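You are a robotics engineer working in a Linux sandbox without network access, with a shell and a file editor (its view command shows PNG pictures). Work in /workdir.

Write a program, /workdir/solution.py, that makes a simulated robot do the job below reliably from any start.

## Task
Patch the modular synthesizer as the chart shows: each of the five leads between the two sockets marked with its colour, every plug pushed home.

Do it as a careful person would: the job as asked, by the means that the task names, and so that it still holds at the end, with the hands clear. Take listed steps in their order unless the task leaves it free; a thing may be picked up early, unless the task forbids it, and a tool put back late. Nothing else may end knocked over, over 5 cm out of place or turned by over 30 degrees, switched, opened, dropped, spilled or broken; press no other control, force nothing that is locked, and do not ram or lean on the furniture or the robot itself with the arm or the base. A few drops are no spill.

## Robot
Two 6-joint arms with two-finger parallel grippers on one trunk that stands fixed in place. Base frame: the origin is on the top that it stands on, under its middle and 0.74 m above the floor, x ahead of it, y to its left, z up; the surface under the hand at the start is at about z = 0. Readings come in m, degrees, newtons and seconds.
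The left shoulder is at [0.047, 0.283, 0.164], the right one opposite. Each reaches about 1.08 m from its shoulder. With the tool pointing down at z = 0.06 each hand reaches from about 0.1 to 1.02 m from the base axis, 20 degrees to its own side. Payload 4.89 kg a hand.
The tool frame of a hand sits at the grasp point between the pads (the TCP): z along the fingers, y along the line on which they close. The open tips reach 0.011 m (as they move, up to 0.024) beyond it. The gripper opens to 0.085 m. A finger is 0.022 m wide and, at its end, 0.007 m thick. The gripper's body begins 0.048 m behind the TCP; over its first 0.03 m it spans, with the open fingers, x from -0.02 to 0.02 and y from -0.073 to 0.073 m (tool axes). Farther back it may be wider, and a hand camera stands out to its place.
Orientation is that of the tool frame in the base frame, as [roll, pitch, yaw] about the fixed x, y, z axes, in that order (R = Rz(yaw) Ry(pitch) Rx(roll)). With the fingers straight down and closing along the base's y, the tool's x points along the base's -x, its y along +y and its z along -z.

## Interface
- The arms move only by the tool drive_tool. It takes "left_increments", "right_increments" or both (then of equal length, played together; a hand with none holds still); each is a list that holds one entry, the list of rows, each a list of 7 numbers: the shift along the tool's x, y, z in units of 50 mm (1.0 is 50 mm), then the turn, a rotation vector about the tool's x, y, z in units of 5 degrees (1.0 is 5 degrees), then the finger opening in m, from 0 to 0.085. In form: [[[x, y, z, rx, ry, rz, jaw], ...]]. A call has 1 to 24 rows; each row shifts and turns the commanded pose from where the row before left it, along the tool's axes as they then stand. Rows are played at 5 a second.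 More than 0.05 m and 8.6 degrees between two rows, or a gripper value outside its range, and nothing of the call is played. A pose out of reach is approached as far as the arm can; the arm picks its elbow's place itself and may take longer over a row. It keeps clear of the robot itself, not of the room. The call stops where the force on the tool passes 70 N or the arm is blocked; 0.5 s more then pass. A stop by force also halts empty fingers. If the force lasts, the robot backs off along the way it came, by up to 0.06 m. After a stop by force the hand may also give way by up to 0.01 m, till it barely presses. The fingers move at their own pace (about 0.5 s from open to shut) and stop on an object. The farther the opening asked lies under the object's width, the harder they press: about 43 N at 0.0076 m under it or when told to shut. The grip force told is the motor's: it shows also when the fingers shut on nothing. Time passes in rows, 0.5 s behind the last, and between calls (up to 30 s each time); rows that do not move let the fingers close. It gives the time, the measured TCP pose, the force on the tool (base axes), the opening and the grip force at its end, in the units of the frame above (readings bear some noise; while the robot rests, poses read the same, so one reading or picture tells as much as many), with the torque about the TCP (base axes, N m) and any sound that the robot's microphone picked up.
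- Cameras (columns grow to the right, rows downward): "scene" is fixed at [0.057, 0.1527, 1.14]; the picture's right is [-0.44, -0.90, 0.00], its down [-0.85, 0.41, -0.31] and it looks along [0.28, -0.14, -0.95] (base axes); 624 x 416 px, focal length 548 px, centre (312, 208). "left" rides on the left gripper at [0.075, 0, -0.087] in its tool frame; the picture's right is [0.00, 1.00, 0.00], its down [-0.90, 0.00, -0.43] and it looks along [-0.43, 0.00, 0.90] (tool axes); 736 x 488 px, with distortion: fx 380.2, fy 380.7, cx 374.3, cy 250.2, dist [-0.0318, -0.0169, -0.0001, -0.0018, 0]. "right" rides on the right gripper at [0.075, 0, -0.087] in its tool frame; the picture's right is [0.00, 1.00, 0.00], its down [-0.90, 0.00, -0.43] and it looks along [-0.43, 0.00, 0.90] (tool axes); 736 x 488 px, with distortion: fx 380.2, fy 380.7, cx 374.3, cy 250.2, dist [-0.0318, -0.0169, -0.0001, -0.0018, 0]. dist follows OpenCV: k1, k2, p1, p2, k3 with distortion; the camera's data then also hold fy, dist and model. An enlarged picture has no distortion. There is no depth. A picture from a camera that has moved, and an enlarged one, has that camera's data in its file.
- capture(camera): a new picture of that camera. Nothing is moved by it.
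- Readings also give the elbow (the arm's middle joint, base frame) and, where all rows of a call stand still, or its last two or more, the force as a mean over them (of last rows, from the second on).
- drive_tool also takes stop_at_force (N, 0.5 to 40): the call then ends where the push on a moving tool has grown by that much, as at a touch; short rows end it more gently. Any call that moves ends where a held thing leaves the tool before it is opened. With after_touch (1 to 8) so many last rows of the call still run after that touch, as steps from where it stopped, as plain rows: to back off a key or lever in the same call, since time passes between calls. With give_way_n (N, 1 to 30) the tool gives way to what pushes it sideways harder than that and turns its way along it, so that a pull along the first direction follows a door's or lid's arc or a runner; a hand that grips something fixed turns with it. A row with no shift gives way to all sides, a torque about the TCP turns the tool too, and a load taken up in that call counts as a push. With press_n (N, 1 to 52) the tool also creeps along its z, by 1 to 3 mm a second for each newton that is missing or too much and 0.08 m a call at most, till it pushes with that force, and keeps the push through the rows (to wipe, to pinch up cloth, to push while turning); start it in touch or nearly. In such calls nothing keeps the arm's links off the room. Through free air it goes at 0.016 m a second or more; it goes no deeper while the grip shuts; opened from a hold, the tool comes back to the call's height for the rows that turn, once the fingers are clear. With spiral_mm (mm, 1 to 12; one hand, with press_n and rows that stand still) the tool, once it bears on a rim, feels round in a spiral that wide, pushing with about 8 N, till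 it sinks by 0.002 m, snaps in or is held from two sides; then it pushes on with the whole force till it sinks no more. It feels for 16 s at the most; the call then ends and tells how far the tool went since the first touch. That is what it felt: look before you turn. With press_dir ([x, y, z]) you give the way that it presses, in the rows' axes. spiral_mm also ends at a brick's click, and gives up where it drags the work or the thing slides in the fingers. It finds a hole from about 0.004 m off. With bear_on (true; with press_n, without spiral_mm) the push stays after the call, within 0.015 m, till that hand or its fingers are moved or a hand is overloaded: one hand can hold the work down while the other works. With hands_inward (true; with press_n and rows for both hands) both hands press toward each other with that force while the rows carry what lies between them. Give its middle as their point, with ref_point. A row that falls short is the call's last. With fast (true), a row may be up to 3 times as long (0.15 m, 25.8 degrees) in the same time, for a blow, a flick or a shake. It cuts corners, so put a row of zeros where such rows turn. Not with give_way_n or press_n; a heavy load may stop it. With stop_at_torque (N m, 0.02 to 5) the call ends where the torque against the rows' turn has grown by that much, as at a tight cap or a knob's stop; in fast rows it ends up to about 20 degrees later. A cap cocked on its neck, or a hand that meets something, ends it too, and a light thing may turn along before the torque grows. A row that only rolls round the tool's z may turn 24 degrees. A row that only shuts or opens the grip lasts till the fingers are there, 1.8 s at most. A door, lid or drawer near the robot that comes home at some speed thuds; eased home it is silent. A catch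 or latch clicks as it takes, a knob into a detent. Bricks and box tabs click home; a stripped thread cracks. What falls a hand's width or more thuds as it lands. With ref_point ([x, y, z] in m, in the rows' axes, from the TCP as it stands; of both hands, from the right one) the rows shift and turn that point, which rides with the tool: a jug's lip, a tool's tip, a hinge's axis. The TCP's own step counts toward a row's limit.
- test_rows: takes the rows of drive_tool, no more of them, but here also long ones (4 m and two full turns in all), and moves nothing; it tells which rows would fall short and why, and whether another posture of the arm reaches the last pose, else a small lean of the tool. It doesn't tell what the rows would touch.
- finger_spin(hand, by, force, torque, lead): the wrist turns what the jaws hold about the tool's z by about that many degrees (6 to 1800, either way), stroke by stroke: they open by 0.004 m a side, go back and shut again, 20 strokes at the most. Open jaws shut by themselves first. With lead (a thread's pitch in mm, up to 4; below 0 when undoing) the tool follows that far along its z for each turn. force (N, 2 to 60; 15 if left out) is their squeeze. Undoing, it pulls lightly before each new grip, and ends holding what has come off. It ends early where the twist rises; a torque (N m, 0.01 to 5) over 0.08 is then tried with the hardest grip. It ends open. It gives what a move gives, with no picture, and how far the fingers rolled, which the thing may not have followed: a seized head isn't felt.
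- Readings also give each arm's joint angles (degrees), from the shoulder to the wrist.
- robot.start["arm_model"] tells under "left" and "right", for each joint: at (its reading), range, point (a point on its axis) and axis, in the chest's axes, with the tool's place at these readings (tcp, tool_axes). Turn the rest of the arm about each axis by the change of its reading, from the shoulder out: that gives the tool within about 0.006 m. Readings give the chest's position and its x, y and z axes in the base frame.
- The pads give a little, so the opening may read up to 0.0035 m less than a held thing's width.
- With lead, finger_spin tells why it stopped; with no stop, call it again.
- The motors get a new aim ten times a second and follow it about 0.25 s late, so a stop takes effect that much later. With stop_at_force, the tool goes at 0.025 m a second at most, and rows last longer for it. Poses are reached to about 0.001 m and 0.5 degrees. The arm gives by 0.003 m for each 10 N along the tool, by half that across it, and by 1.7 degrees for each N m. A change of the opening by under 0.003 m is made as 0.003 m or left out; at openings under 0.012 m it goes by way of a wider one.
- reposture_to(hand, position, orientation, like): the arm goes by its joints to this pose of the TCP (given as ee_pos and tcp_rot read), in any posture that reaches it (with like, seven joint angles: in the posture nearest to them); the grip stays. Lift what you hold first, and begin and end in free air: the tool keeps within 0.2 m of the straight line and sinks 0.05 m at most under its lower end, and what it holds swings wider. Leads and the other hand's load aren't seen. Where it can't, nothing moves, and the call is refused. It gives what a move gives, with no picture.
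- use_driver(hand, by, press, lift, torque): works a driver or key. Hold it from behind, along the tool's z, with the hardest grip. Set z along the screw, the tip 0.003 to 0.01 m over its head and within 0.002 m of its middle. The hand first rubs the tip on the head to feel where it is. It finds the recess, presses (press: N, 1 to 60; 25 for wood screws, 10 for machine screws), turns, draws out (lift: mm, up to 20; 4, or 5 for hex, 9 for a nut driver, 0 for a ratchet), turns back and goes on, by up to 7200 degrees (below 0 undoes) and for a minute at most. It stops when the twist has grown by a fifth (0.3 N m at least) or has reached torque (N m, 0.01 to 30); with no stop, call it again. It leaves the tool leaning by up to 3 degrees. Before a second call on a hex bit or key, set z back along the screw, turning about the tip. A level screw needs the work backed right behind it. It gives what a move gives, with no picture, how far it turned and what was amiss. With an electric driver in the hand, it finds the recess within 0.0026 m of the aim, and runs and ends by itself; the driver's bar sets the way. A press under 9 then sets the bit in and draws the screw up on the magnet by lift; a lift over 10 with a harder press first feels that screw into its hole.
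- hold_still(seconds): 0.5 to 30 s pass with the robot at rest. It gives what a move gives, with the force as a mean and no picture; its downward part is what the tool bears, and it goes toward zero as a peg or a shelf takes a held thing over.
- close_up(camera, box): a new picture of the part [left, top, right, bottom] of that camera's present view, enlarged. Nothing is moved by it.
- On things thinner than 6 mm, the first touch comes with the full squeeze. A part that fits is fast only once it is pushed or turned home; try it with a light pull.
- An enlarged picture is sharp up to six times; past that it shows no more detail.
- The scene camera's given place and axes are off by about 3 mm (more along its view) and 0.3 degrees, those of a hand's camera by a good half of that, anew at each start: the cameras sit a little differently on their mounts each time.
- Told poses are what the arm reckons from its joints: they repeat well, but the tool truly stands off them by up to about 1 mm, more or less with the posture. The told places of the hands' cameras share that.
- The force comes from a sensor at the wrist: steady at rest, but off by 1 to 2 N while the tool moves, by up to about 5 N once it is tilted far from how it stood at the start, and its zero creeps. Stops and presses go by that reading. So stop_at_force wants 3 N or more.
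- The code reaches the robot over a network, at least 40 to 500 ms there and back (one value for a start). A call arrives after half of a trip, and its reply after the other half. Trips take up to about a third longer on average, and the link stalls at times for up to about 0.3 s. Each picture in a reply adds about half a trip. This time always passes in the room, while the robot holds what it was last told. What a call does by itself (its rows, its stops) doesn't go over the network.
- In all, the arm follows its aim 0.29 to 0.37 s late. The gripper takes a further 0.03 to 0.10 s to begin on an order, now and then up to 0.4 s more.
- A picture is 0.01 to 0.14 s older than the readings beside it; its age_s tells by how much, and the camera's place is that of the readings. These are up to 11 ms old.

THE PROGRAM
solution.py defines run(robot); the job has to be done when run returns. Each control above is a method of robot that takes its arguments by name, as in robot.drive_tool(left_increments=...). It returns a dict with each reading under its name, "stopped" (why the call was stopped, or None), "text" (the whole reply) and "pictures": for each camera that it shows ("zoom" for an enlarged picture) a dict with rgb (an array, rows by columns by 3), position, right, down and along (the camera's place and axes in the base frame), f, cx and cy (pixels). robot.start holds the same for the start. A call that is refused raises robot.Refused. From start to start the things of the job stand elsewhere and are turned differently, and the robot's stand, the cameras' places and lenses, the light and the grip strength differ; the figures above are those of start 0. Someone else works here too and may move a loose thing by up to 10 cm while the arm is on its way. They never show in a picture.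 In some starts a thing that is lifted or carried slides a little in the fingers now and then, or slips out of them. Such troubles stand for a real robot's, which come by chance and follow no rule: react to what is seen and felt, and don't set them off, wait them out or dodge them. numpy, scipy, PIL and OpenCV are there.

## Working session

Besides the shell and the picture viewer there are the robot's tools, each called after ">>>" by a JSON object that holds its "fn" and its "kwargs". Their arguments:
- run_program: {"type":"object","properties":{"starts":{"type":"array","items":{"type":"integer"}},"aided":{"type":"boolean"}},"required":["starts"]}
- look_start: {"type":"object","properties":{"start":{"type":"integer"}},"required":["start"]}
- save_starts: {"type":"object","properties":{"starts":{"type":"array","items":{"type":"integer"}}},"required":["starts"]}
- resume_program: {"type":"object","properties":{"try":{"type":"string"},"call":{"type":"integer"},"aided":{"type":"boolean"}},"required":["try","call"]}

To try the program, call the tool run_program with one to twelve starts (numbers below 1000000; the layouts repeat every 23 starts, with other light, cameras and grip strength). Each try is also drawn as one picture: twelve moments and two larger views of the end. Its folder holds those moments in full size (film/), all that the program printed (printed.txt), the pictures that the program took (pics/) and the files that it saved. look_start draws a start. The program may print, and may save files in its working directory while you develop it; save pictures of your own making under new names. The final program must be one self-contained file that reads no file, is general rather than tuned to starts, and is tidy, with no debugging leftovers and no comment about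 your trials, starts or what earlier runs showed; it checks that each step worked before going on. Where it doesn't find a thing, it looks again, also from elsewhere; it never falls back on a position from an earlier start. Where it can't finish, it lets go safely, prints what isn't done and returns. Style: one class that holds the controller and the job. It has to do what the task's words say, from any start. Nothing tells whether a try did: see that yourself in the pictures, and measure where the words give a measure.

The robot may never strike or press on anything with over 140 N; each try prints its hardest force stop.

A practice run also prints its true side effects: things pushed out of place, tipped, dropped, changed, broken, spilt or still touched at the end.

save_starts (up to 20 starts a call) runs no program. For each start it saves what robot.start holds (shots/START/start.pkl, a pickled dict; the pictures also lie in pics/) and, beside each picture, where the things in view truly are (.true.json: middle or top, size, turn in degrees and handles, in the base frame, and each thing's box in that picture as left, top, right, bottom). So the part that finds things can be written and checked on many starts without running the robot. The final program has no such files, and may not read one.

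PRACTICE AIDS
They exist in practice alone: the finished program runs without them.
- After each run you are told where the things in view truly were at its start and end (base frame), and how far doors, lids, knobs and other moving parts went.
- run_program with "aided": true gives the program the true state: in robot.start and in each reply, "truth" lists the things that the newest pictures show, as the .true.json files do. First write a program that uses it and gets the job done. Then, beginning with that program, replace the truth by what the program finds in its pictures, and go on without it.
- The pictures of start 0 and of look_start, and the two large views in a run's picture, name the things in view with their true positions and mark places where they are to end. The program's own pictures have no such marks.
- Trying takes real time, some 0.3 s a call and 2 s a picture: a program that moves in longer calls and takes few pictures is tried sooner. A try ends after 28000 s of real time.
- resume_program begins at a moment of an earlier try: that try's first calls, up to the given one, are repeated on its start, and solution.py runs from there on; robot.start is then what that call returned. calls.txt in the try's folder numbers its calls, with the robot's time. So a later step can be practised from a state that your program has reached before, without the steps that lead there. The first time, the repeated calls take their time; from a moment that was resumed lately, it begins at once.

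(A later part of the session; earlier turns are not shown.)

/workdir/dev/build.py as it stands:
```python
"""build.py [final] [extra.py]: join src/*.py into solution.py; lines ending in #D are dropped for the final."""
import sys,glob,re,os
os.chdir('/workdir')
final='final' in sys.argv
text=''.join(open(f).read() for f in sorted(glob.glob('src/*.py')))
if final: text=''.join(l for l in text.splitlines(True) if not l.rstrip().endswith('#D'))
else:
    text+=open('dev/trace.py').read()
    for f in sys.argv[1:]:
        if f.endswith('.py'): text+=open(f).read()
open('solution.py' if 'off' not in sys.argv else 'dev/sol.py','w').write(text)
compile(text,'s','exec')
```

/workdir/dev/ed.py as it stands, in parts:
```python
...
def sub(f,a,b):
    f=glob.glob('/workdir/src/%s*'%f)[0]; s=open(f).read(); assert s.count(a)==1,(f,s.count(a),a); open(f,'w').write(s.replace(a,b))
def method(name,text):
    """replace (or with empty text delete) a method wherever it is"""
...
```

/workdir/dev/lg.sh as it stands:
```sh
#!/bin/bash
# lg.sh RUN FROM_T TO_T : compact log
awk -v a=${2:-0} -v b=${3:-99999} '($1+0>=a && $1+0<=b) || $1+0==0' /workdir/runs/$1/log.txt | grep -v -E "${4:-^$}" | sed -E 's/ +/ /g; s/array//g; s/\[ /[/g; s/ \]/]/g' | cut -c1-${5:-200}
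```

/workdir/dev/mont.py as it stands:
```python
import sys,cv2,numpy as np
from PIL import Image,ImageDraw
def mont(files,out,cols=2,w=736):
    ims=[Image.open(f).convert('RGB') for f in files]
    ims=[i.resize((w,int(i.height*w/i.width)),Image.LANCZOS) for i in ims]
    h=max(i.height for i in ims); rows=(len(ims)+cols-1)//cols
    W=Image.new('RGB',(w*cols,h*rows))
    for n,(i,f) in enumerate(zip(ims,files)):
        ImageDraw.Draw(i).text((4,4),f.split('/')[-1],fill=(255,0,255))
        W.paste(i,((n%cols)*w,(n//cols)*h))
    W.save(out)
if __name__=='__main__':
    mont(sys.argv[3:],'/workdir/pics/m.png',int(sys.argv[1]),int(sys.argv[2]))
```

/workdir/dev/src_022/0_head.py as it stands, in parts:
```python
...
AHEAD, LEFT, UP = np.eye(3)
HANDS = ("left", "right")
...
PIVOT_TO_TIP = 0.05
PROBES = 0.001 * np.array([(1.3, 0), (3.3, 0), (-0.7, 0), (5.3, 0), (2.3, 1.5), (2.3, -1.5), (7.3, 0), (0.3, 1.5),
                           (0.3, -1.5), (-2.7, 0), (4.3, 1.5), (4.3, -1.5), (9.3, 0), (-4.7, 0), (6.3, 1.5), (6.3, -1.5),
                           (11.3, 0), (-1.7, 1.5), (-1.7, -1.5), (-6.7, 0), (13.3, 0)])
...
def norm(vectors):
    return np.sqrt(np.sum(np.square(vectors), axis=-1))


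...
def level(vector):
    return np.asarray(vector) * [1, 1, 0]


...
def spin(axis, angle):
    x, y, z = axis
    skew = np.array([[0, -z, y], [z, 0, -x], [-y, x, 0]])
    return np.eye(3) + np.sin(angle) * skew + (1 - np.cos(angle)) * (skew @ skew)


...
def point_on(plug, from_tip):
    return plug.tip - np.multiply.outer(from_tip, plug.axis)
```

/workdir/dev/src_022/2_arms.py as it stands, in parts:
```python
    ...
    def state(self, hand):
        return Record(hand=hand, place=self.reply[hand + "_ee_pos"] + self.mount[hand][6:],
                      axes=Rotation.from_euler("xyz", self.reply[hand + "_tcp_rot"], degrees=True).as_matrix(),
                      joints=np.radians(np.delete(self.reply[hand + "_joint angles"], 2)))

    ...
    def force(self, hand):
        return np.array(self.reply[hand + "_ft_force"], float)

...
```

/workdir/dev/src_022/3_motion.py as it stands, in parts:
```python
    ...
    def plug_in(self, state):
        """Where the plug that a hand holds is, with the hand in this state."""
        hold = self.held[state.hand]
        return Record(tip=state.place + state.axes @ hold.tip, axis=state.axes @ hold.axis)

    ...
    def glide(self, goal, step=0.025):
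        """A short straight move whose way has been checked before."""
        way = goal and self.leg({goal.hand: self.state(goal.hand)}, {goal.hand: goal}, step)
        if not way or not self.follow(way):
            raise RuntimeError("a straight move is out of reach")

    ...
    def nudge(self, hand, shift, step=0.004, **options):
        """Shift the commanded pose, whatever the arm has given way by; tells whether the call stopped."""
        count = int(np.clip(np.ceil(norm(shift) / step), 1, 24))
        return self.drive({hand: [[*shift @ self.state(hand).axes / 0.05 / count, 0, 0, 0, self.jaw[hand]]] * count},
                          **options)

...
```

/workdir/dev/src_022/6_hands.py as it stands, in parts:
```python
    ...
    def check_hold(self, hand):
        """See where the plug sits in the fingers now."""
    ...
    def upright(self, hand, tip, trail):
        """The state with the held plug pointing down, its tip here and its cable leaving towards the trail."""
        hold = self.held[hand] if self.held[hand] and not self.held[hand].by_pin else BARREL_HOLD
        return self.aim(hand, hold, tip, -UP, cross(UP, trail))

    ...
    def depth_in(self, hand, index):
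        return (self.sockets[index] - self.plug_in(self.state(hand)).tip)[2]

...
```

```bash
cd /workdir && ls -t dev | head -40; grep -l truth dev/*.py; cat runs/021_start8/solution.py | tail -40 | cut -c1-220; cat dev/ed.py
```

```text
src_022
sol.py
e8.py
e7.py
src_017
solution_017.py
sol_new.py
e6.py
sb.sh
sol_old.py
off.py
src_015
py
forces.py
bench.py
trace.py
resume.py
ed.py
t3.py
lg.sh
t1.py
t2.py
cal11.pkl
cal9.pkl
cal8.pkl
cal5.pkl
cal3.pkl
cal1.pkl
build.py
col.py
e5.py
e4.py
x2.py
lib.py
kin.py
e3.py
base.py
e2.py
geo.py
dev/e7.py
dev/e8.py
dev/off.py
dev/t1.py
def _scene(self):
    if not SCENES: return
    p = self.robot.close_up(camera='scene', box=[130, 60, 490, 400])['pictures']['zoom']
    cv2.imwrite('s%04d.jpg' % self.reply['time_s'], p['rgb'][..., ::-1])
Patcher.scene = _scene
SCENES = True

SCENES = False
def truth(p, hand):
    r = p.robot.capture(camera=hand); st = p.state(hand); plug = p.plug_in(st)
    t = min([t for t in r.get('truth', []) if t['name'] == p.held[hand].colour + ' patch plug'], key=lambda t: norm(np.array(t['centre']) - point_on(plug, .036)), default=None)
    return t and (t['centre'][2], t.get('tilt'))
def insert(p, hand, index, trail):
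    socket = p.sockets[index]; hold = p.held[hand]
    p.log('INSERT', hand, trail)
    p.glide(p.upright(hand, socket + 0.02 * UP, trail))
    p.check_hold(hand)
    for tilt, side, along in ((0,0,0), (.12,0,0), (-.08,0,0), (0,.002,0), (0,0,.004), (.18,0,0), (.07,0,-.003), (-.07,0,.003), (0,0,-.003), (.1,0,-.004)):
        hold.axis = spin(LEFT, -.026) @ hold.axis if tilt or side or along else hold.axis
        pivot = point_on(hold, .05) if not(tilt or side or along) else hold.tip - .05 * spin(LEFT, .026) @ hold.axis
        hold.axis = spin(LEFT, -tilt) @ hold.axis
        hold.tip = pivot + .05 * hold.axis - along * unit(cross(LEFT, hold.axis)) + LEFT * side
        p.glide(p.upright(hand, socket + 0.02 * UP, trail))
        p.log('TRIAL', tilt, side, along, truth(p, hand))
        for _ in range(3):
            ent = p.enter(hand, index, trail)
            p.log('  in', ent, truth(p, hand))
            ok = ent and p.push_home(hand, index)
            p.log('  RESULT', ok, truth(p, hand))
            p.nudge(hand, (p.depth_in(hand, index) + 0.02) * UP)
            if ok or not ent: break
        if not ok: break
    raise RuntimeError('done')
Patcher.insert = insert
def run(robot):
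    import traceback
    p=Patcher(robot)
    try:
        p.survey(); p.patch_one(p.next_lead())
    except Exception as e: print(repr(e)[:200]); p.log(traceback.format_exc())
import re,glob
def sub(f,a,b):
    f=glob.glob('/workdir/src/%s*'%f)[0]; s=open(f).read(); assert s.count(a)==1,(f,s.count(a),a); open(f,'w').write(s.replace(a,b))
def method(name,text):
    """replace (or with empty text delete) a method wherever it is"""
    for f in sorted(glob.glob('/workdir/src/*.py')):
        s=open(f).read()
        m=re.search(r'(    @staticmethod\n)?    def %s\(.*?\n\n(?=    def |    @|    # ---|\Z)'%name,s,re.S)
        if m:
            open(f,'w').write(s[:m.start()]+(text.strip('\n')+'\n\n' if text else '')+s[m.end():]); return
    raise KeyError(name)
```

```bash
cd /workdir && ls runs/022_start24/s*.jpg; python3 dev/mont.py 3 600 runs/022_start24/v044_r.jpg runs/022_start24/v045_r.jpg runs/022_start24/s0815.jpg runs/022_start24/s1019.jpg runs/022_start24/s2053.jpg $(ls runs/022_start24/v*.jpg | tail -1)
```

```text
runs/022_start24/s0523.jpg
runs/022_start24/s0715.jpg
runs/022_start24/s0815.jpg
runs/022_start24/s1019.jpg
runs/022_start24/s1318.jpg
runs/022_start24/s1570.jpg
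runs/022_start24/s1865.jpg
runs/022_start24/s2052.jpgTraceback (most recent call last):
  File "/workdir/dev/mont.py", line 13, in <module>
    mont(sys.argv[3:],'/workdir/pics/m.png',int(sys.argv[1]),int(sys.argv[2]))
    ~~~~^^^^^^^^^^^^^^^^^^^^^^^^^^^^^^^^^^^^^^^^^^^^^^^^^^^^^^^^^^^^^^^^^^^^^^
  File "/workdir/dev/mont.py", line 4, in mont
    ims=[Image.open(f).convert('RGB') for f in files]
         ~~~~~~~~~~^^^
    fp = builtins.open(filename, "rb")
FileNotFoundError: [Errno 2] No such file or directory: 'runs/022_start24/s2053.jpg'
```

View /workdir/pics/m.png

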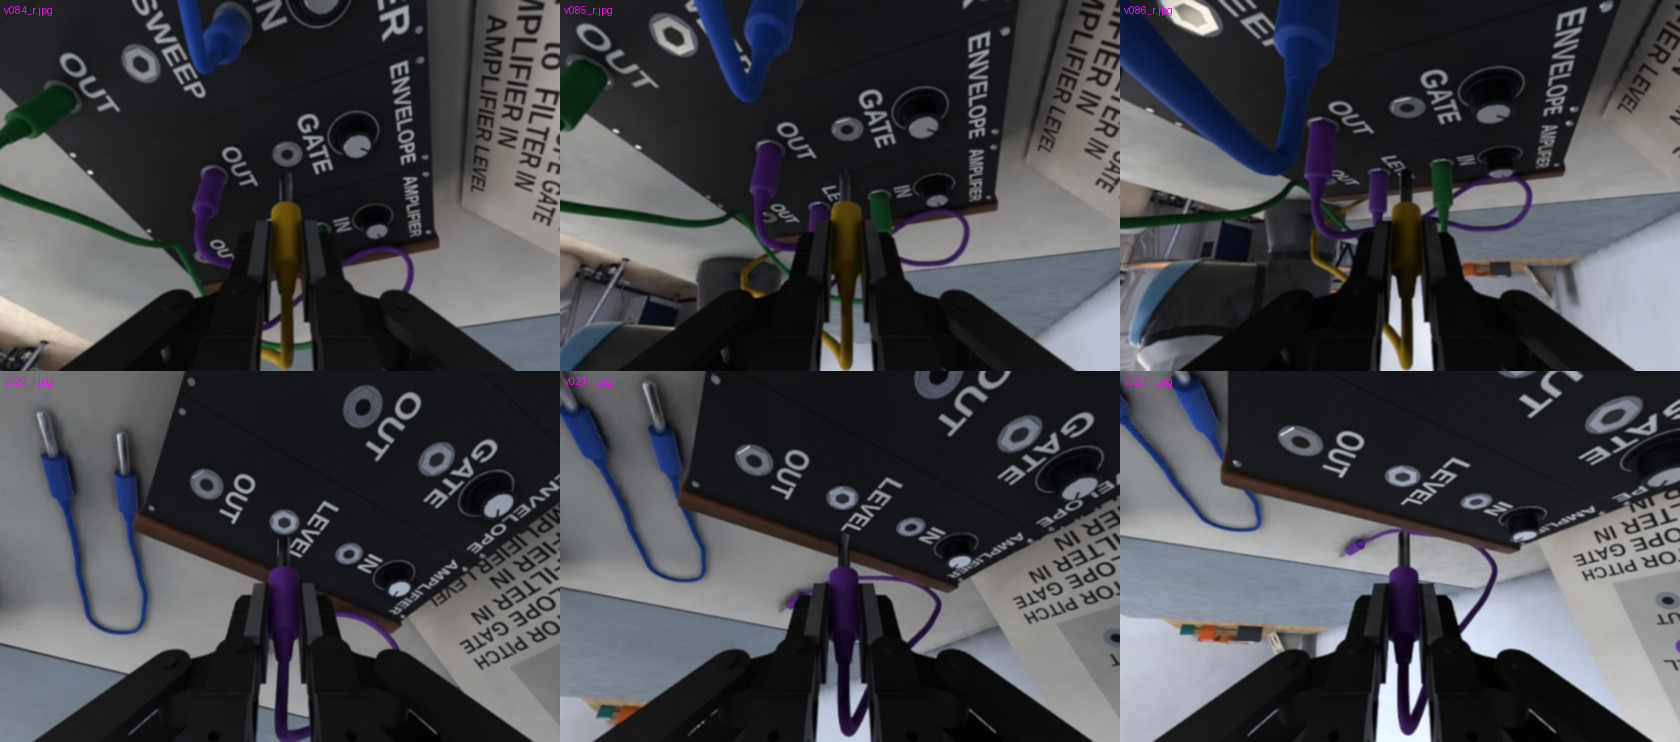

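```bash
cd /workdir && python3 dev/mont.py 3 600 runs/022_start24/v044_r.jpg runs/022_start24/v045_r.jpg runs/022_start24/s0815.jpg runs/022_start24/s1019.jpg runs/022_start24/s2052.jpg $(ls runs/022_start24/v*.jpg | tail -1)
```

```text
(no output)
```

View /workdir/pics/m.png

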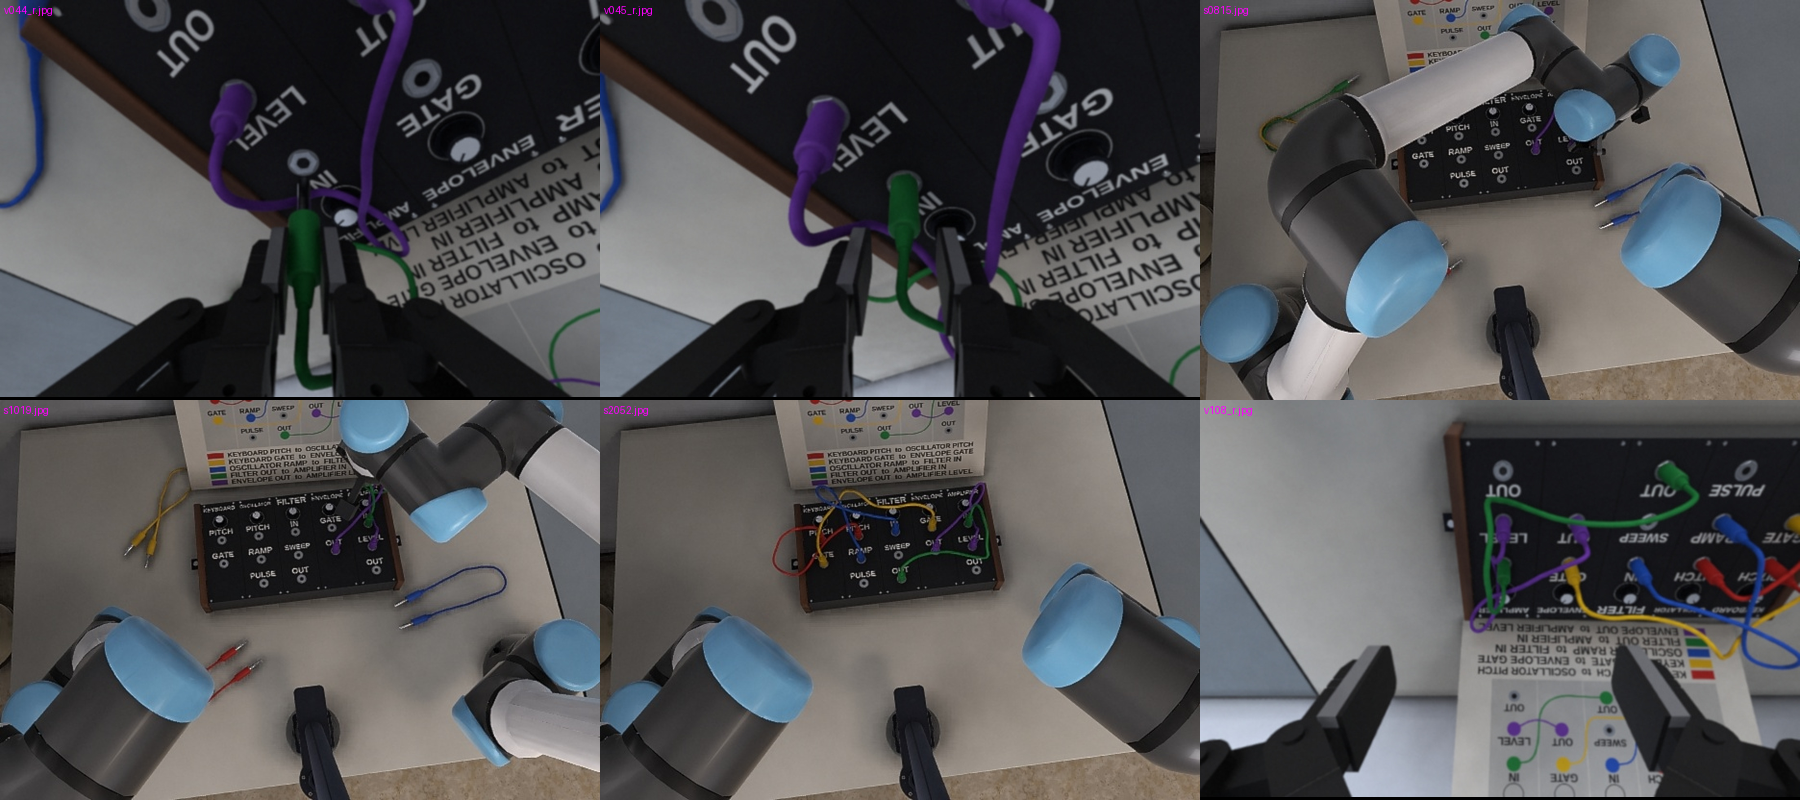

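```bash
cd /workdir && cat runs/022_start*/log.txt | grep " standing" | python3 -c "
import sys,re,numpy as np
v=[]
for l in sys.stdin:
    n=re.findall(r'-?\d+\.?\d*',l.split('standing')[1])
    if len(n)>=7:
        idx,m,s,f,x,y,z=map(float,n[:7])
        if m>.8 and s>=15 and f>=4: v.append(z)
v=np.array(v); print(len(v),v.mean(),v.std(),np.percentile(v,[0,1,5,50,95,99,100]))
"; grep -h "centre" -r runs/022_start24/*.json 2>/dev/null | head -3; ls runs/022_start24 | grep -v -E "^(v|s)[0-9]"; grep -h RESULT runs/021*/log.txt | head -30 | cut -c1-100
```

```text
235 -0.35429787234042553 0.6848399693450247 [-1.82   -1.5994 -1.353  -0.4     0.903   1.639   2.7   ]
calls.txt
film
film.png
log.txt
pics
printed.txt
solution.py
 161.5   RESULT True (0.066, 1)
 210.2   RESULT True (0.066, 0)
 242.6   RESULT True (0.066, 1)
 266.1   RESULT True (0.066, 0)
 305.2   RESULT True (0.066, 1)
 320.8   RESULT False (0.095, 13)
 333.1   RESULT False (0.095, 12)
 344.8   RESULT False (0.096, 10)
 167.2   RESULT True (0.066, 0)
 246.4   RESULT True (0.066, 0)
 279.6   RESULT True (0.066, 1)
 308.0   RESULT True (0.066, 1)
 361.4   RESULT True (0.066, 1)
 423.2   RESULT False (0.095, 16)
 445.8   RESULT False (0.094, 18)
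 458.2   RESULT False (0.095, 17)
 169.7   RESULT True (0.066, 0)
 249.0   RESULT True (0.066, 0)
 283.1   RESULT True (0.066, 1)
 358.9   RESULT True (0.066, 1)
 410.7   RESULT True (0.066, 1)
 473.0   RESULT False (0.095, 16)
 495.8   RESULT False (0.094, 18)
 508.3   RESULT False (0.095, 16)
```

```bash
cd /workdir && cat > /tmp/e.py <<'EOF'
from ed import *
method('enter','''
    def slide_in(self, hand, index):
        """Lower the held plug onto a socket and follow the slope of its mouth; tells whether it went in."""
        rest = self.force(hand)
        for depth in (-0.004, 0.0095):
            way = self.sockets[index] - depth * UP - self.plug_in(self.state(hand)).tip
            if self.nudge(hand, way, step=0.002, stop_at_force=5):
                break
        for _ in range(7):
            load = self.force(hand) - rest
            self.log("   slide", (self.plug_in(self.state(hand)).tip - self.sockets[index]) * 1000, load)  #D
            if self.depth_in(hand, index) > 0.007 or load[2] > 12:
                break
            self.nudge(hand, level(load) * 0.0003 * (norm(level(load)) > 0.8) - 0.0015 * UP)
        return self.depth_in(hand, index) > 0.007

    def enter(self, hand, index, trail):
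        """Feel for a socket's hole, as the plug may have swung in the fingers; tells whether it was found."""
        hold = self.held[hand]
        tip, axis = hold.tip, hold.axis
        for swing, aside in PROBES:
            hold.axis = spin(LEFT, swing / PIVOT_TO_TIP) @ axis
            hold.tip = tip + PIVOT_TO_TIP * (hold.axis - axis) + aside * LEFT
            self.glide(self.upright(hand, self.sockets[index] + 0.01 * UP, trail), step=0.01)
            self.log("probe", swing * 1000, aside * 1000)  #D
            if self.slide_in(hand, index):
                return True
        hold.tip, hold.axis = tip, axis
        return False
''')
EOF
dev/py /tmp/e.py
cat > /tmp/code.txt <<'EOF'
def truth(p, hand):
    r = p.robot.capture(camera=hand); st = p.state(hand); plug = p.plug_in(st)
    t = min([t for t in r.get('truth', []) if t['name'] == p.held[hand].colour + ' patch plug'], key=lambda t: norm(np.array(t['centre']) - point_on(plug, .036)), default=None)
    return t and (t['centre'], t.get('tilt'), (point_on(plug, .036)*1000).round(1))
hand=next(h for h in HANDS if p.held[h]); index=int(np.argmin(norm(p.sockets-p.plug_in(p.state(hand)).tip))); trail=p.trails[index]
p.check_hold(hand)
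p.log('trail',trail,'axes',p.state(hand).axes[:,0],p.state(hand).axes[:,1])
hold=p.held[hand]; tip,axis=hold.tip,hold.axis
old=p.slide_in
def slide(hand,index):
    p.log('  truth',truth(p,hand)); return old(hand,index)
p.slide_in=slide
for k in range(3):
    hold.tip,hold.axis=tip,axis
    p.log('TRY',p.enter(hand,index,trail),truth(p,hand))
    p.nudge(hand,(p.depth_in(hand,index)+.02)*UP)
EOF
dev/py dev/resume.py 022_start24 20 "$(cat /tmp/code.txt)"
```

```text
68 152.9 s capture
```

>>> {"fn": "resume_program", "kwargs": {"try": "022_start24", "call": 68, "aided": true}}

```text
start 24: the program ran to its end; ended at 197 s after 36 calls; force stops 0; side effects: patch purple b is still touched; picture: runs/023_start24/film.png
truly, at the start (base frame, m): red patch lead middle [0.089, 0.234, 0.003]; red patch plug middle [0.131, 0.112, 0.007], turned 63.0 degrees; red patch plug middle [0.173, 0.135, 0.007], turned -162.0 degrees; yellow patch lead middle [0.446, 0.399, 0.006]; yellow patch plug middle [0.364, 0.302, 0.007], turned -25.0 degrees; yellow patch plug middle [0.403, 0.274, 0.007], turned -46.0 degrees; blue patch lead middle [0.241, -0.35, 0.003]; blue patch plug middle [0.187, -0.232, 0.007], turned 4.0 degrees; blue patch plug middle [0.233, -0.22, 0.007], turned -148.0 degrees; green patch lead middle [0.479, 0.393, 0.005]; green patch plug middle [0.512, 0.267, 0.007], turned -157.0 degrees; green patch plug middle [0.563, 0.292, 0.007], turned -152.0 degrees; purple patch lead middle [0.449, -0.444, 0.003]; purple patch plug middle [0.359, -0.35, 0.007], turned 11.0 degrees; purple patch plug middle [0.399, -0.324, 0.007], turned 16.0 degrees; patch chart middle [0.624, -0.019, 0.133], turned -92.0 degrees
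truly, at the end (base frame, m): red patch lead middle [0.089, 0.234, 0.003]; red patch plug middle [0.131, 0.112, 0.007], turned 63.0 degrees; red patch plug middle [0.173, 0.135, 0.007], turned -162.0 degrees; yellow patch lead middle [0.446, 0.399, 0.006]; yellow patch plug middle [0.364, 0.302, 0.007], turned -25.0 degrees; yellow patch plug middle [0.403, 0.274, 0.007], turned -46.0 degrees; blue patch lead middle [0.241, -0.35, 0.003]; blue patch plug middle [0.187, -0.232, 0.007], turned 4.0 degrees; blue patch plug middle [0.233, -0.22, 0.007], turned -148.0 degrees; green patch lead middle [0.479, 0.393, 0.005]; green patch plug middle [0.512, 0.267, 0.007], turned -157.0 degrees; green patch plug middle [0.563, 0.292, 0.007], turned -152.0 degrees; purple patch lead middle [0.399, -0.228, 0.096]; purple patch plug middle [0.336, -0.161, 0.117], turned 122.0 degrees; patch chart middle [0.624, -0.019, 0.133], turned -92.0 degrees
{}
```

```bash
cd /workdir && dev/lg.sh 023_start24 0 9999 ' at |cand|STOP|chest|joints allow|snap' 200 | head -90
```

```text
 152.7 hold (0.88, 15, ([0.5 , 0.09, 0.34]), ([0.01, -0. , -0.]))
 152.7 trail [0.5 -0.87 0.] axes [-0.48 0.84 -0.26] [0.87 0.5 0.]
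 155.0 probe 1.300 0.000
 155.0 truth ([0.336, -0.161, 0.107], 2, ([336.6, -162.2, 106.9]))
 158.8 slide [0.22 -0.15 -1.3] [-0.4 0.2 0.9]
 159.9 slide [0.37 -0.15 -1.29] [-1.2 -0.2 3.3]
 160.9 slide [0.28 -0.19 -1.28] [1.3 -1.6 8.]
 162.0 slide [0.29 -0.2 -1.28] [-1.5 -2. 11.2]
 163.0 slide [0.32 -0.14 -1.39] [-0.4 -1.1 15.9]
 165.8 probe 3.300 0.000
 165.8 truth ([0.336, -0.162, 0.107], 0, ([336.2, -162.2, 106.3]))
 169.8 slide [-0.04 -0.55 -9.51] [0.6 -0.8 0.7]
 169.8 TRY True ([0.337, -0.163, 0.087], 1, ([336.6, -162.7, 86.9]))
 174.0 probe 1.300 0.000
 174.0 truth ([0.336, -0.161, 0.107], 1, ([336.4, -161.5, 106.9]))
 177.9 slide [0.43 -0.63 -2.29] [-0.8 -0.8 0.8]
 178.9 slide [0.33 -0.62 -2.27] [1.7 -1.6 3.2]
 180.0 slide [0.58 -1.37 -5.48] [0.2 -0.6 1.2]
 181.1 slide [0.63 -1.43 -6.79] [-0.4 0. 1.]
 182.1 slide [0.53 -1.33 -7.79] [-0.6 0.2 1.2]
 182.1 TRY True ([0.337, -0.163, 0.089], 0, ([336.9, -163.5, 88.6]))
 186.3 probe 1.300 0.000
 186.3 truth ([0.336, -0.162, 0.107], 0, ([335.9, -162.4, 106.4]))
 190.2 slide [0.83 0.27 -2.19] [-0.3 0.4 0.8]
 191.2 slide [0.83 0.17 -2.19] [-0.9 0.2 3.1]
 192.2 slide [0.86 -0.53 -5.07] [-1.2 -1.1 0.9]
 193.3 slide [0.54 -0.51 -6.27] [1.4 -0.5 1.]
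 194.3 slide [0.33 -0.63 -8.29] [0.3 0.1 0.3]
 194.3 TRY True ([0.336, -0.162, 0.089], 1, ([336.7, -162.8, 88.1]))
```

```bash
cd /workdir && dev/py dev/resume.py 022_start31 84 "$(cat /tmp/code.txt)"
```

```text
511 1379.3 s capture
```

>>> {"fn": "resume_program", "kwargs": {"try": "022_start31", "call": 511, "aided": true}}

```text
start 31: the program ran to its end; ended at 1410 s after 19 calls; force stops 0; side effects: patch yellow b is still touched; picture: runs/024_start31/film.png
truly, at the start (base frame, m): red patch lead middle [0.235, 0.349, 0.003]; red patch plug middle [0.233, 0.219, 0.007], turned 43.0 degrees; yellow patch lead middle [0.341, 0.415, 0.003]; yellow patch plug middle [0.333, 0.286, 0.007], turned 26.0 degrees; yellow patch plug middle [0.381, 0.292, 0.007], turned -180.0 degrees; blue patch lead middle [0.305, -0.466, 0.005]; blue patch plug middle [0.273, -0.34, 0.007], turned -176.0 degrees; blue patch plug middle [0.332, -0.335, 0.007], turned -180.0 degrees; green patch lead middle [0.56, 0.379, 0.003]; green patch plug middle [0.486, 0.273, 0.007], turned 105.0 degrees; green patch plug middle [0.53, 0.253, 0.007], turned 122.0 degrees; purple patch lead middle [0.36, -0.406, 0.003]; purple patch plug middle [0.393, -0.286, 0.007], turned 157.0 degrees; purple patch plug middle [0.444, -0.299, 0.007], turned -54.0 degrees; patch chart middle [0.613, -0.028, 0.133], turned -91.0 degrees
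truly, at the end (base frame, m): red patch lead middle [0.449, 0.1, 0.094]; red patch plug middle [0.387, 0.133, 0.066], turned 34.0 degrees; red patch plug middle [0.387, 0.059, 0.066], turned -131.0 degrees; yellow patch lead middle [0.314, -0.187, 0.095]; yellow patch plug middle [0.336, -0.352, 0.008], turned -142.0 degrees; yellow patch plug middle [0.386, -0.089, 0.115], turned 68.0 degrees; blue patch lead middle [0.411, 0.062, 0.109]; blue patch plug middle [0.337, 0.059, 0.066], turned -128.0 degrees; blue patch plug middle [0.387, -0.015, 0.066], turned -113.0 degrees; green patch lead middle [0.315, -0.136, 0.106]; green patch plug middle [0.387, -0.163, 0.066], turned 127.0 degrees; green patch plug middle [0.287, -0.015, 0.066], turned -129.0 degrees; purple patch lead middle [0.381, -0.173, 0.097]; purple patch plug middle [0.337, -0.163, 0.066], turned 101.0 degrees; purple patch plug middle [0.337, -0.089, 0.066], turned -8.0 degrees; patch chart middle [0.613, -0.028, 0.133], turned -91.0 degrees
{1: 'purple', 3: 'purple', 2: 'green', 5: 'green', 10: 'red', 12: 'red', 9: 'blue', 7: 'blue'}
```

```bash
cd /workdir; dev/lg.sh 024_start31 0 9999 ' at |cand|STOP|chest|joints allow|snap' 200 | head -90
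```

```text
1378.9 hold (0.77, 13, ([-0.11, -0.73, -0.03]), ([0. , -0.01, -0.]))
1378.9 trail [-0.34 -0.94 0.] axes [0.32 0.91 -0.27] [0.94 -0.34 -0.]
1381.9 probe 1.300 0.000
1381.9 truth ([0.386, -0.089, 0.107], 1, ([386.9, -89.1, 107.6]))
1386.7 slide [0.6 0.6 -9.81] [1.4 1.3 1.5]
1386.7 TRY True ([0.387, -0.089, 0.086], 1, ([387.1, -88.2, 87.]))
1391.8 probe 1.300 0.000
1391.8 truth ([0.387, -0.089, 0.106], 0, ([387.1, -88.6, 106.8]))
1396.7 slide [0.28 -0.22 -9.48] [-0.1 -0.5 0.9]
1396.7 TRY True ([0.387, -0.089, 0.086], 0, ([387.3, -88.8, 87.3]))
1401.6 probe 1.300 0.000
1401.6 truth ([0.387, -0.089, 0.106], 0, ([387.2, -88.8, 106.8]))
1406.5 slide [0.09 0.1 -8.78] [0.9 -2.1 0.7]
1406.5 TRY True ([0.387, -0.089, 0.087], 0, ([387.1, -88.5, 88.]))
```

```bash
cd /workdir && cat > /tmp/e.py <<'EOF'
from ed import *
sub('6','''            if self.slide_in(hand, index):
                return True
''','''            if self.slide_in(hand, index):
                return True
            self.nudge(hand, 0.012 * UP)
''')
EOF
dev/py /tmp/e.py; dev/lg.sh 022_start32 885 1330 ' at |cand|STOP|chest|joints allow|snap|probe' 200 | head -90; ls runs/022_start32/s*.jpg
```

```text
 886.5 jaw right 0.028 0.028 0.000 [0. 0.1 1.5]
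 889.3 standing 12 (1.0, 22, 6, ([-0.33, -0.37, -0.42]))
 900.0 order [(0.18, 'yellow'), (0.2, 'blue')]
 900.0 choices [(1.47, 'left', ([468., 214., 7.])), (1.35, 'left', ([368., 194., 26.])), (1.41, 'right', ([468., 214., 7.])), (1.09, 'right', ([368., 194., 26.]))]
 915.8 choices [(1.41, 'right', ([469., 213., 7.]))]
 915.8 PICK right yellow [469.07 213.44 7.] [0.86 -0.5 -0.]
 931.2 grip 0.945 0.020 [0. 0. 1.] [0.05 -0.26 -0.96]
 934.3 still (0.88, 14, ([-0.66, -0.26, 0.05]))
 937.4 SNAG [('right', ([-1.1, -0.6, 3.9]), ([457.66, 224.85, 50.05]))]
 940.4 SETBACK a move met with resistance
 961.6 order [(0.18, 'yellow'), (0.2, 'blue')]
 961.6 choices [(4.36, 'left', ([351., 186., 7.])), (1.47, 'left', ([469., 213., 7.])), (1.45, 'right', ([469., 213., 7.]))]
 980.8 choices [(1.41, 'right', ([468., 214., 7.]))]
 980.8 PICK right yellow [468.45 214.24 7.] [0.87 -0.5 0.]
 996.8 grip 0.945 0.020 [0. 0. 1.] [-0.25 -0.09 -0.96]
 999.9 still (0.90, 18, ([1.44, -0.59, 0.2]))
1006.2 down [0.57 0.29 5.29] stopped in row 5 (right hand): the force on the tool changed by as much as was asked; the commanded pose now lies on the row's line, as far along as the tool got
1007.5 jaw right 0.000 0.000 27.400 [0.9 0.8 1.6]
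1008.9 jaw right 0.020 0.020 0.100 [0.8 0.8 1.2]
1013.7 SETBACK the fingers did not close on the yellow pin
1032.5 order [(0.18, 'yellow'), (0.2, 'blue')]
1032.5 choices [(2.15, 'left', ([351., 186., 7.])), (1.63, 'left', ([468., 214., 7.])), (1.45, 'right', ([468., 214., 7.]))]
1049.9 choices [(1.41, 'right', ([465., 211., 7.])), (1.11, 'right', ([370., 192., 32.]))]
1049.9 PICK right yellow [370.26 191.83 31.58] [0.18 -0.87 0.46]
1064.3 grip 0.386 0.030 [0. 0. 1.] [0.03 -0.12 -0.99]
1067.4 still (0.91, 20, ([-8.83, -2.81, 0.1]))
1072.7 down [-2.67 -1.44 0.21] None
1074.0 jaw right 0.000 0.000 31.400 [0.8 0.6 1.6]
1075.6 jaw right 0.030 0.030 0.000 [0.6 0.6 2.1]
1080.6 SETBACK the fingers did not close on the yellow pin
1099.6 order [(0.18, 'yellow'), (0.2, 'blue')]
1099.6 choices [(1.47, 'left', ([465., 211., 7.])), (1.34, 'left', ([370., 192., 32.])), (1.58, 'right', ([465., 211., 7.])), (1.11, 'right', ([370., 192., 32.]))]
1107.6 choices [(1.63, 'left', ([466., 210., 7.])), (4.36, 'left', ([357., 185., 7.]))]
1107.6 PICK left yellow [465.95 209.99 7.] [0.83 -0.56 0.]
1119.3 grip 0.945 0.020 [0. 0. 1.] [0.03 -0.27 -0.96]
1122.4 still (0.76, 12, ([-1.65, -0.37, 0.11]))
1129.0 down [0.23 0.19 0.19] stopped in row 6 (left hand): the force on the tool changed by as much as was asked; the commanded pose now lies on the row's line, as far along as the tool got
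1130.5 jaw left 0.000 0.006 37.000 [0.3 0. 0.7]
1152.9 meeting 0.790
1152.9 HANDOVER left [450.44 249.63 229.98] [-0. 0.85 -0.52]
1160.6 seen (1.0, 22, ([2.01, -0.15, -3.18]), ([0.01, 0. , -0.06]))
1166.8 jaw right 0.000 0.014 38.900 [3.7 0.6 0.3]
1168.2 jaw left 0.030 0.030 0.000 [1.1 -0.3 1.]
1205.0 LAY 0.552 11 [0.98 0.17 0.] -1.000
1223.0 INSERT right yellow 11 [337.43 132.31 59.82] [0.98 0.17 0.]
1227.2 hold (1.0, 17, ([0.04, -0.63, 0.81]), ([0. , 0.01, -0.]))
1248.7 pushed 9:0 12:4 14:4 17:4 19:7 19:12 22:12 25:14 27:14 30:14* 30:20* 30:26* 38.500
1251.9 jaw right 0.028 0.028 0.100 [0.2 -0.6 0.7]
1254.6 standing 11 (1.0, 25, 6, ([0.09, -0.04, -0.34]))
1265.3 order [(-2, 'yellow'), (0.01, 'blue')]
1280.7 SEARCH [554.08 170.52 0.] [(([632.29, 166.54, 7.]), ([1. , -0.04, -0.]))]
1280.7 choices []
1292.0 choices []
1292.0 choices []
1292.0 SEIZE yellow 11
1317.5 jaw left 0.000 0.014 38.900 [0.9 0.8 0.6]
1317.5 UNPLUG 11
1320.9 hold (0.71, 9, ([0.5 , -0.82, 2.13]), ([-0.01, -0.01, 0.]))
runs/022_start32/s0206.jpg
runs/022_start32/s0492.jpg
runs/022_start32/s0777.jpg
runs/022_start32/s0937.jpg
runs/022_start32/s0940.jpg
runs/022_start32/s1013.jpg
runs/022_start32/s1080.jpg
runs/022_start32/s1270.jpg
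runs/022_start32/s1417.jpg
runs/022_start32/s1715.jpg
runs/022_start32/s1895.jpg
```

```bash
cd /workdir && dev/lg.sh 022_start29 165 260 ' at |STOP|chest|joints allow|probe' 200 | head -50;  dev/lg.sh 022_start29 1205 1450 ' at |cand|STOP|chest|joints allow|probe' 200 | head -70; ls runs/022_start29/s*.jpg
```

```text
 165.2 snap v021_r
 165.2 standing 1 (0.96, 25, 6, ([-0.12, -0.18, 0.04]))
 174.8 order [(0.32, 'red'), (0.67, 'yellow'), (0.07, 'green'), (0.64, 'blue'), (-2, 'purple')]
 180.9 snap v022_r
 182.9 snap v023_r
 182.9 cand blue [214.79 -183.95 5.34] [-0.5 0.86 -0.05] 1.400 0.684 1.000 26 [0.21 0.55]
 182.9 cand blue [174.25 -208.04 5.7] [-0.51 0.86 -0.01] 1.200 0.835 0.952 19 [0.27 0.56]
 182.9 cand blue [215.37 -184.82 5.29] [0.5 -0.86 0.07] 0.733 1.374 0.889 23 [0.32 0.08]
 182.9 cand purple [157.47 -226.53 9.16] [-0.95 0.24 -0.21] 1.300 0.712 1.000 16 [0.2 -0.1]
 182.9 cand purple [157.42 -224.75 5.06] [0.91 -0.27 0.32] 0.891 1.200 0.950 18 [0.26 -0.44]
 182.9 cand purple [150.72 -224.74 7.2] [-0.73 0.35 -0.59] 1.064 0.969 1.000 16 [0.19 -0.2]
 182.9 cand purple [157.99 -229.87 16.8] [-0.79 0.33 -0.51] 1.233 0.842 1.000 16 [0.02 -0.11]
 182.9 SEARCH [445.88 -352.5 0.] [(([112.97, -219.36, 7.]), ([-0.99, 0.14, -0.]))]
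 182.9 choices [(0.29, 'right', ([113., -219., 7.]))]
 188.3 snap v024_r
 189.9 snap v025_r
 189.9 cand blue [212.79 -187.22 9.65] [-0.54 0.84 0.11] 1.400 0.600 1.000 26 [-0.04 0.48]
 189.9 cand blue [173.09 -210.91 8.66] [-0.39 0.87 -0.32] 1.281 0.754 0.870 19 [0.05 0.7]
 189.9 cand purple [155.47 -227.26 8.08] [-0.97 0.19 -0.12] 1.400 0.600 1.000 21 [0.22 0.28]
 189.9 cand purple [331.82 -164.93 76.01] [-0.51 -0.15 -0.85] 1.032 0.535 0.556 14 [0.44 -0.03]
 189.9 cand purple [336.16 -163.54 76.76] [-0.06 -0.01 1.] 0.700 1.200 0.957 21 [0.46 0.34]
 189.9 cand purple [335.68 -163.66 75.91] [-0.09 -0.03 -1.] 1.200 0.700 1.000 26 [0.24 1.19]
 189.9 cand purple [353.71 -182.8 115.47] [-0.58 -0.81 0.08] 0.517 0.144 0.667 5 [-0.01 0.08]
 189.9 choices [(0.29, 'right', ([113., -219., 7.]))]
 189.9 PICK right purple [112.72 -218.84 7.] [-0.98 0.19 -0.]
 193.4 grip 0.945 0.020 [0. 0. 1.] [-0.21 -0.17 -0.96]
 195.1 snap v026_r
 195.1 still (0.84, 15, ([-0.36, -0.72, -0.04]))
 199.6 down [0.42 0.64 0.14] stopped in row 7 (right hand): the force on the tool changed by as much as was asked; the commanded pose now lies on the row's line, as far along as the tool got
 200.9 jaw right 0.000 0.006 41.800 [-0.6 -0.4 0.2]
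 220.6 meeting 1.265
 220.6 HANDOVER right [349.9 -450.41 159.6] [-0.01 -0.85 -0.52]
 227.2 snap v027_l
 229.0 snap v028_l
 229.0 seen (1.0, 22, ([0.36, 1.98, 5.27]), ([-0.03, 0.02, 0.11]))
 229.0 SETBACK the purple plug lies awkwardly in the right hand
 239.2 PUT DOWN right
 253.2 jaw right 0.030 0.030 0.100 [0.8 -0.8 0.]
1205.7 jaw left 0.028 0.028 0.100 [0.1 -1. 0.8]
1208.1 snap v083_l
1208.1 standing 11 (1.0, 22, 6, ([-0.29, 0.24, -1.45]))
1217.7 order [(0.0, 'blue')]
1217.7 choices [(0.94, 'left', ([194., -148., 7.])), (1.04, 'left', ([153., -171., 7.])), (0.79, 'right', ([194., -148., 7.])), (-0.08, 'right', ([153., -171., 7.]))]
1228.7 snap v084_r
1233.0 snap v085_r
1233.0 choices [(-0.08, 'right', ([151., -172., 7.])), (0.79, 'right', ([192., -149., 7.]))]
1233.0 PICK right blue [151.28 -172.08 7.] [-0.5 0.87 0.]
1242.8 grip 0.000 0.030 [0. 0. 1.] [-0. 0. -1.]
1245.4 snap v086_r
1245.4 still (1.0, 26, ([-1.17, 0.45, 0.16]))
1250.8 down [0.09 -0.12 -1.] stopped in row 6 (right hand): the force on the tool changed by as much as was asked; the commanded pose now lies on the row's line, as far along as the tool got
1251.9 jaw right 0.000 0.006 41.800 [-1.2 -0.8 -0.2]
1267.5 meeting 0.605
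1267.5 HANDOVER right [200.63 -50.47 229.57] [-0. -0.85 -0.53]
1273.2 snap v087_l
1274.9 snap v088_l
1274.9 seen (1.0, 22, ([2.06, 0.33, 1.41]), ([-0., -0., -0.]))
1279.5 jaw left 0.000 0.014 42.700 [0.2 -1.3 0.5]
1280.5 jaw right 0.030 0.030 0.100 [-2.5 -1. -0.9]
1292.8 SNAG [('left', ([0.7, -1.7, 0.]), ([200.76, 2.11, 284.2]))]
1294.4 SETBACK a move met with resistance
1294.4 PUT DOWN left
1318.1 jaw left 0.030 0.030 0.000 [0.7 -0.1 -0.9]
1332.3 order [(0.0, 'blue')]
1332.3 choices [(0.65, 'left', ([280., 330., 15.]))]
1339.0 snap v089_l
1340.6 snap v090_l
1340.6 choices [(0.7, 'left', ([327., 328., 7.]))]
1340.6 PICK left blue [327.37 327.59 7.] [0.18 0.98 0.]
1342.9 grip 0.000 0.030 [0. 0. 1.] [0. 0. -1.]
1344.3 snap v091_l
1344.3 still (0.92, 24, ([-0.02, 2.15, 0.15]))
1350.0 down [0.2 0.41 -1.2] stopped in row 6 (left hand): the force on the tool changed by as much as was asked; the commanded pose now lies on the row's line, as far along as the tool got
1351.1 jaw left 0.000 0.006 41.500 [1. -0.8 -0.5]
1362.8 meeting -0.246
1362.8 HANDOVER left [350.03 349.92 229.93] [0. 0.85 -0.53]
1369.3 snap v092_r
1371.0 snap v093_r
1371.0 seen (1.0, 22, ([2.11, 0.16, 1.41]), ([-0., 0., 0.]))
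1375.6 jaw right 0.000 0.013 43.100 [-2. -0.4 0.4]
1376.6 jaw left 0.030 0.030 0.000 [-0.5 -2. -0.1]
1402.5 LAY 0.434 9 [0.17 0.98 0.] 1.000
1419.3 INSERT right blue 9 [337.3 58.67 60.06] [0.17 0.98 0.]
1423.2 snap v094_r
1423.2 hold (0.85, 11, ([0.11, 0.12, -0.09]), ([0., 0., -0.]))
1439.8 pushed 9:0 11:2 14:4 17:4 19:6 20:11 22:13 25:12 27:14 31:14* 31:20* 31:26* 43.200
1442.3 jaw right 0.028 0.028 0.000 [-0.8 -0.9 0.6]
1444.2 SNAG [-0.3 -1.2 0.2] [334.64 53.89 108.2]
1447.4 jaw right 0.050 0.051 0.100 [-1.2 -0.2 0.1]
runs/022_start29/s0174.jpg
runs/022_start29/s0229.jpg
runs/022_start29/s0533.jpg
runs/022_start29/s0831.jpg
runs/022_start29/s1090.jpg
runs/022_start29/s1292.jpg
runs/022_start29/s1294.jpg
runs/022_start29/s1444.jpg
runs/022_start29/s1466.jpg
runs/022_start29/s1613.jpg
```

```bash
cd /workdir && python3 dev/mont.py 3 600 runs/022_start29/s0174.jpg runs/022_start29/s1292.jpg runs/022_start29/s1444.jpg runs/022_start32/s0937.jpg runs/022_start32/s1080.jpg runs/022_start32/s1270.jpg
```

```text
(no output)
```

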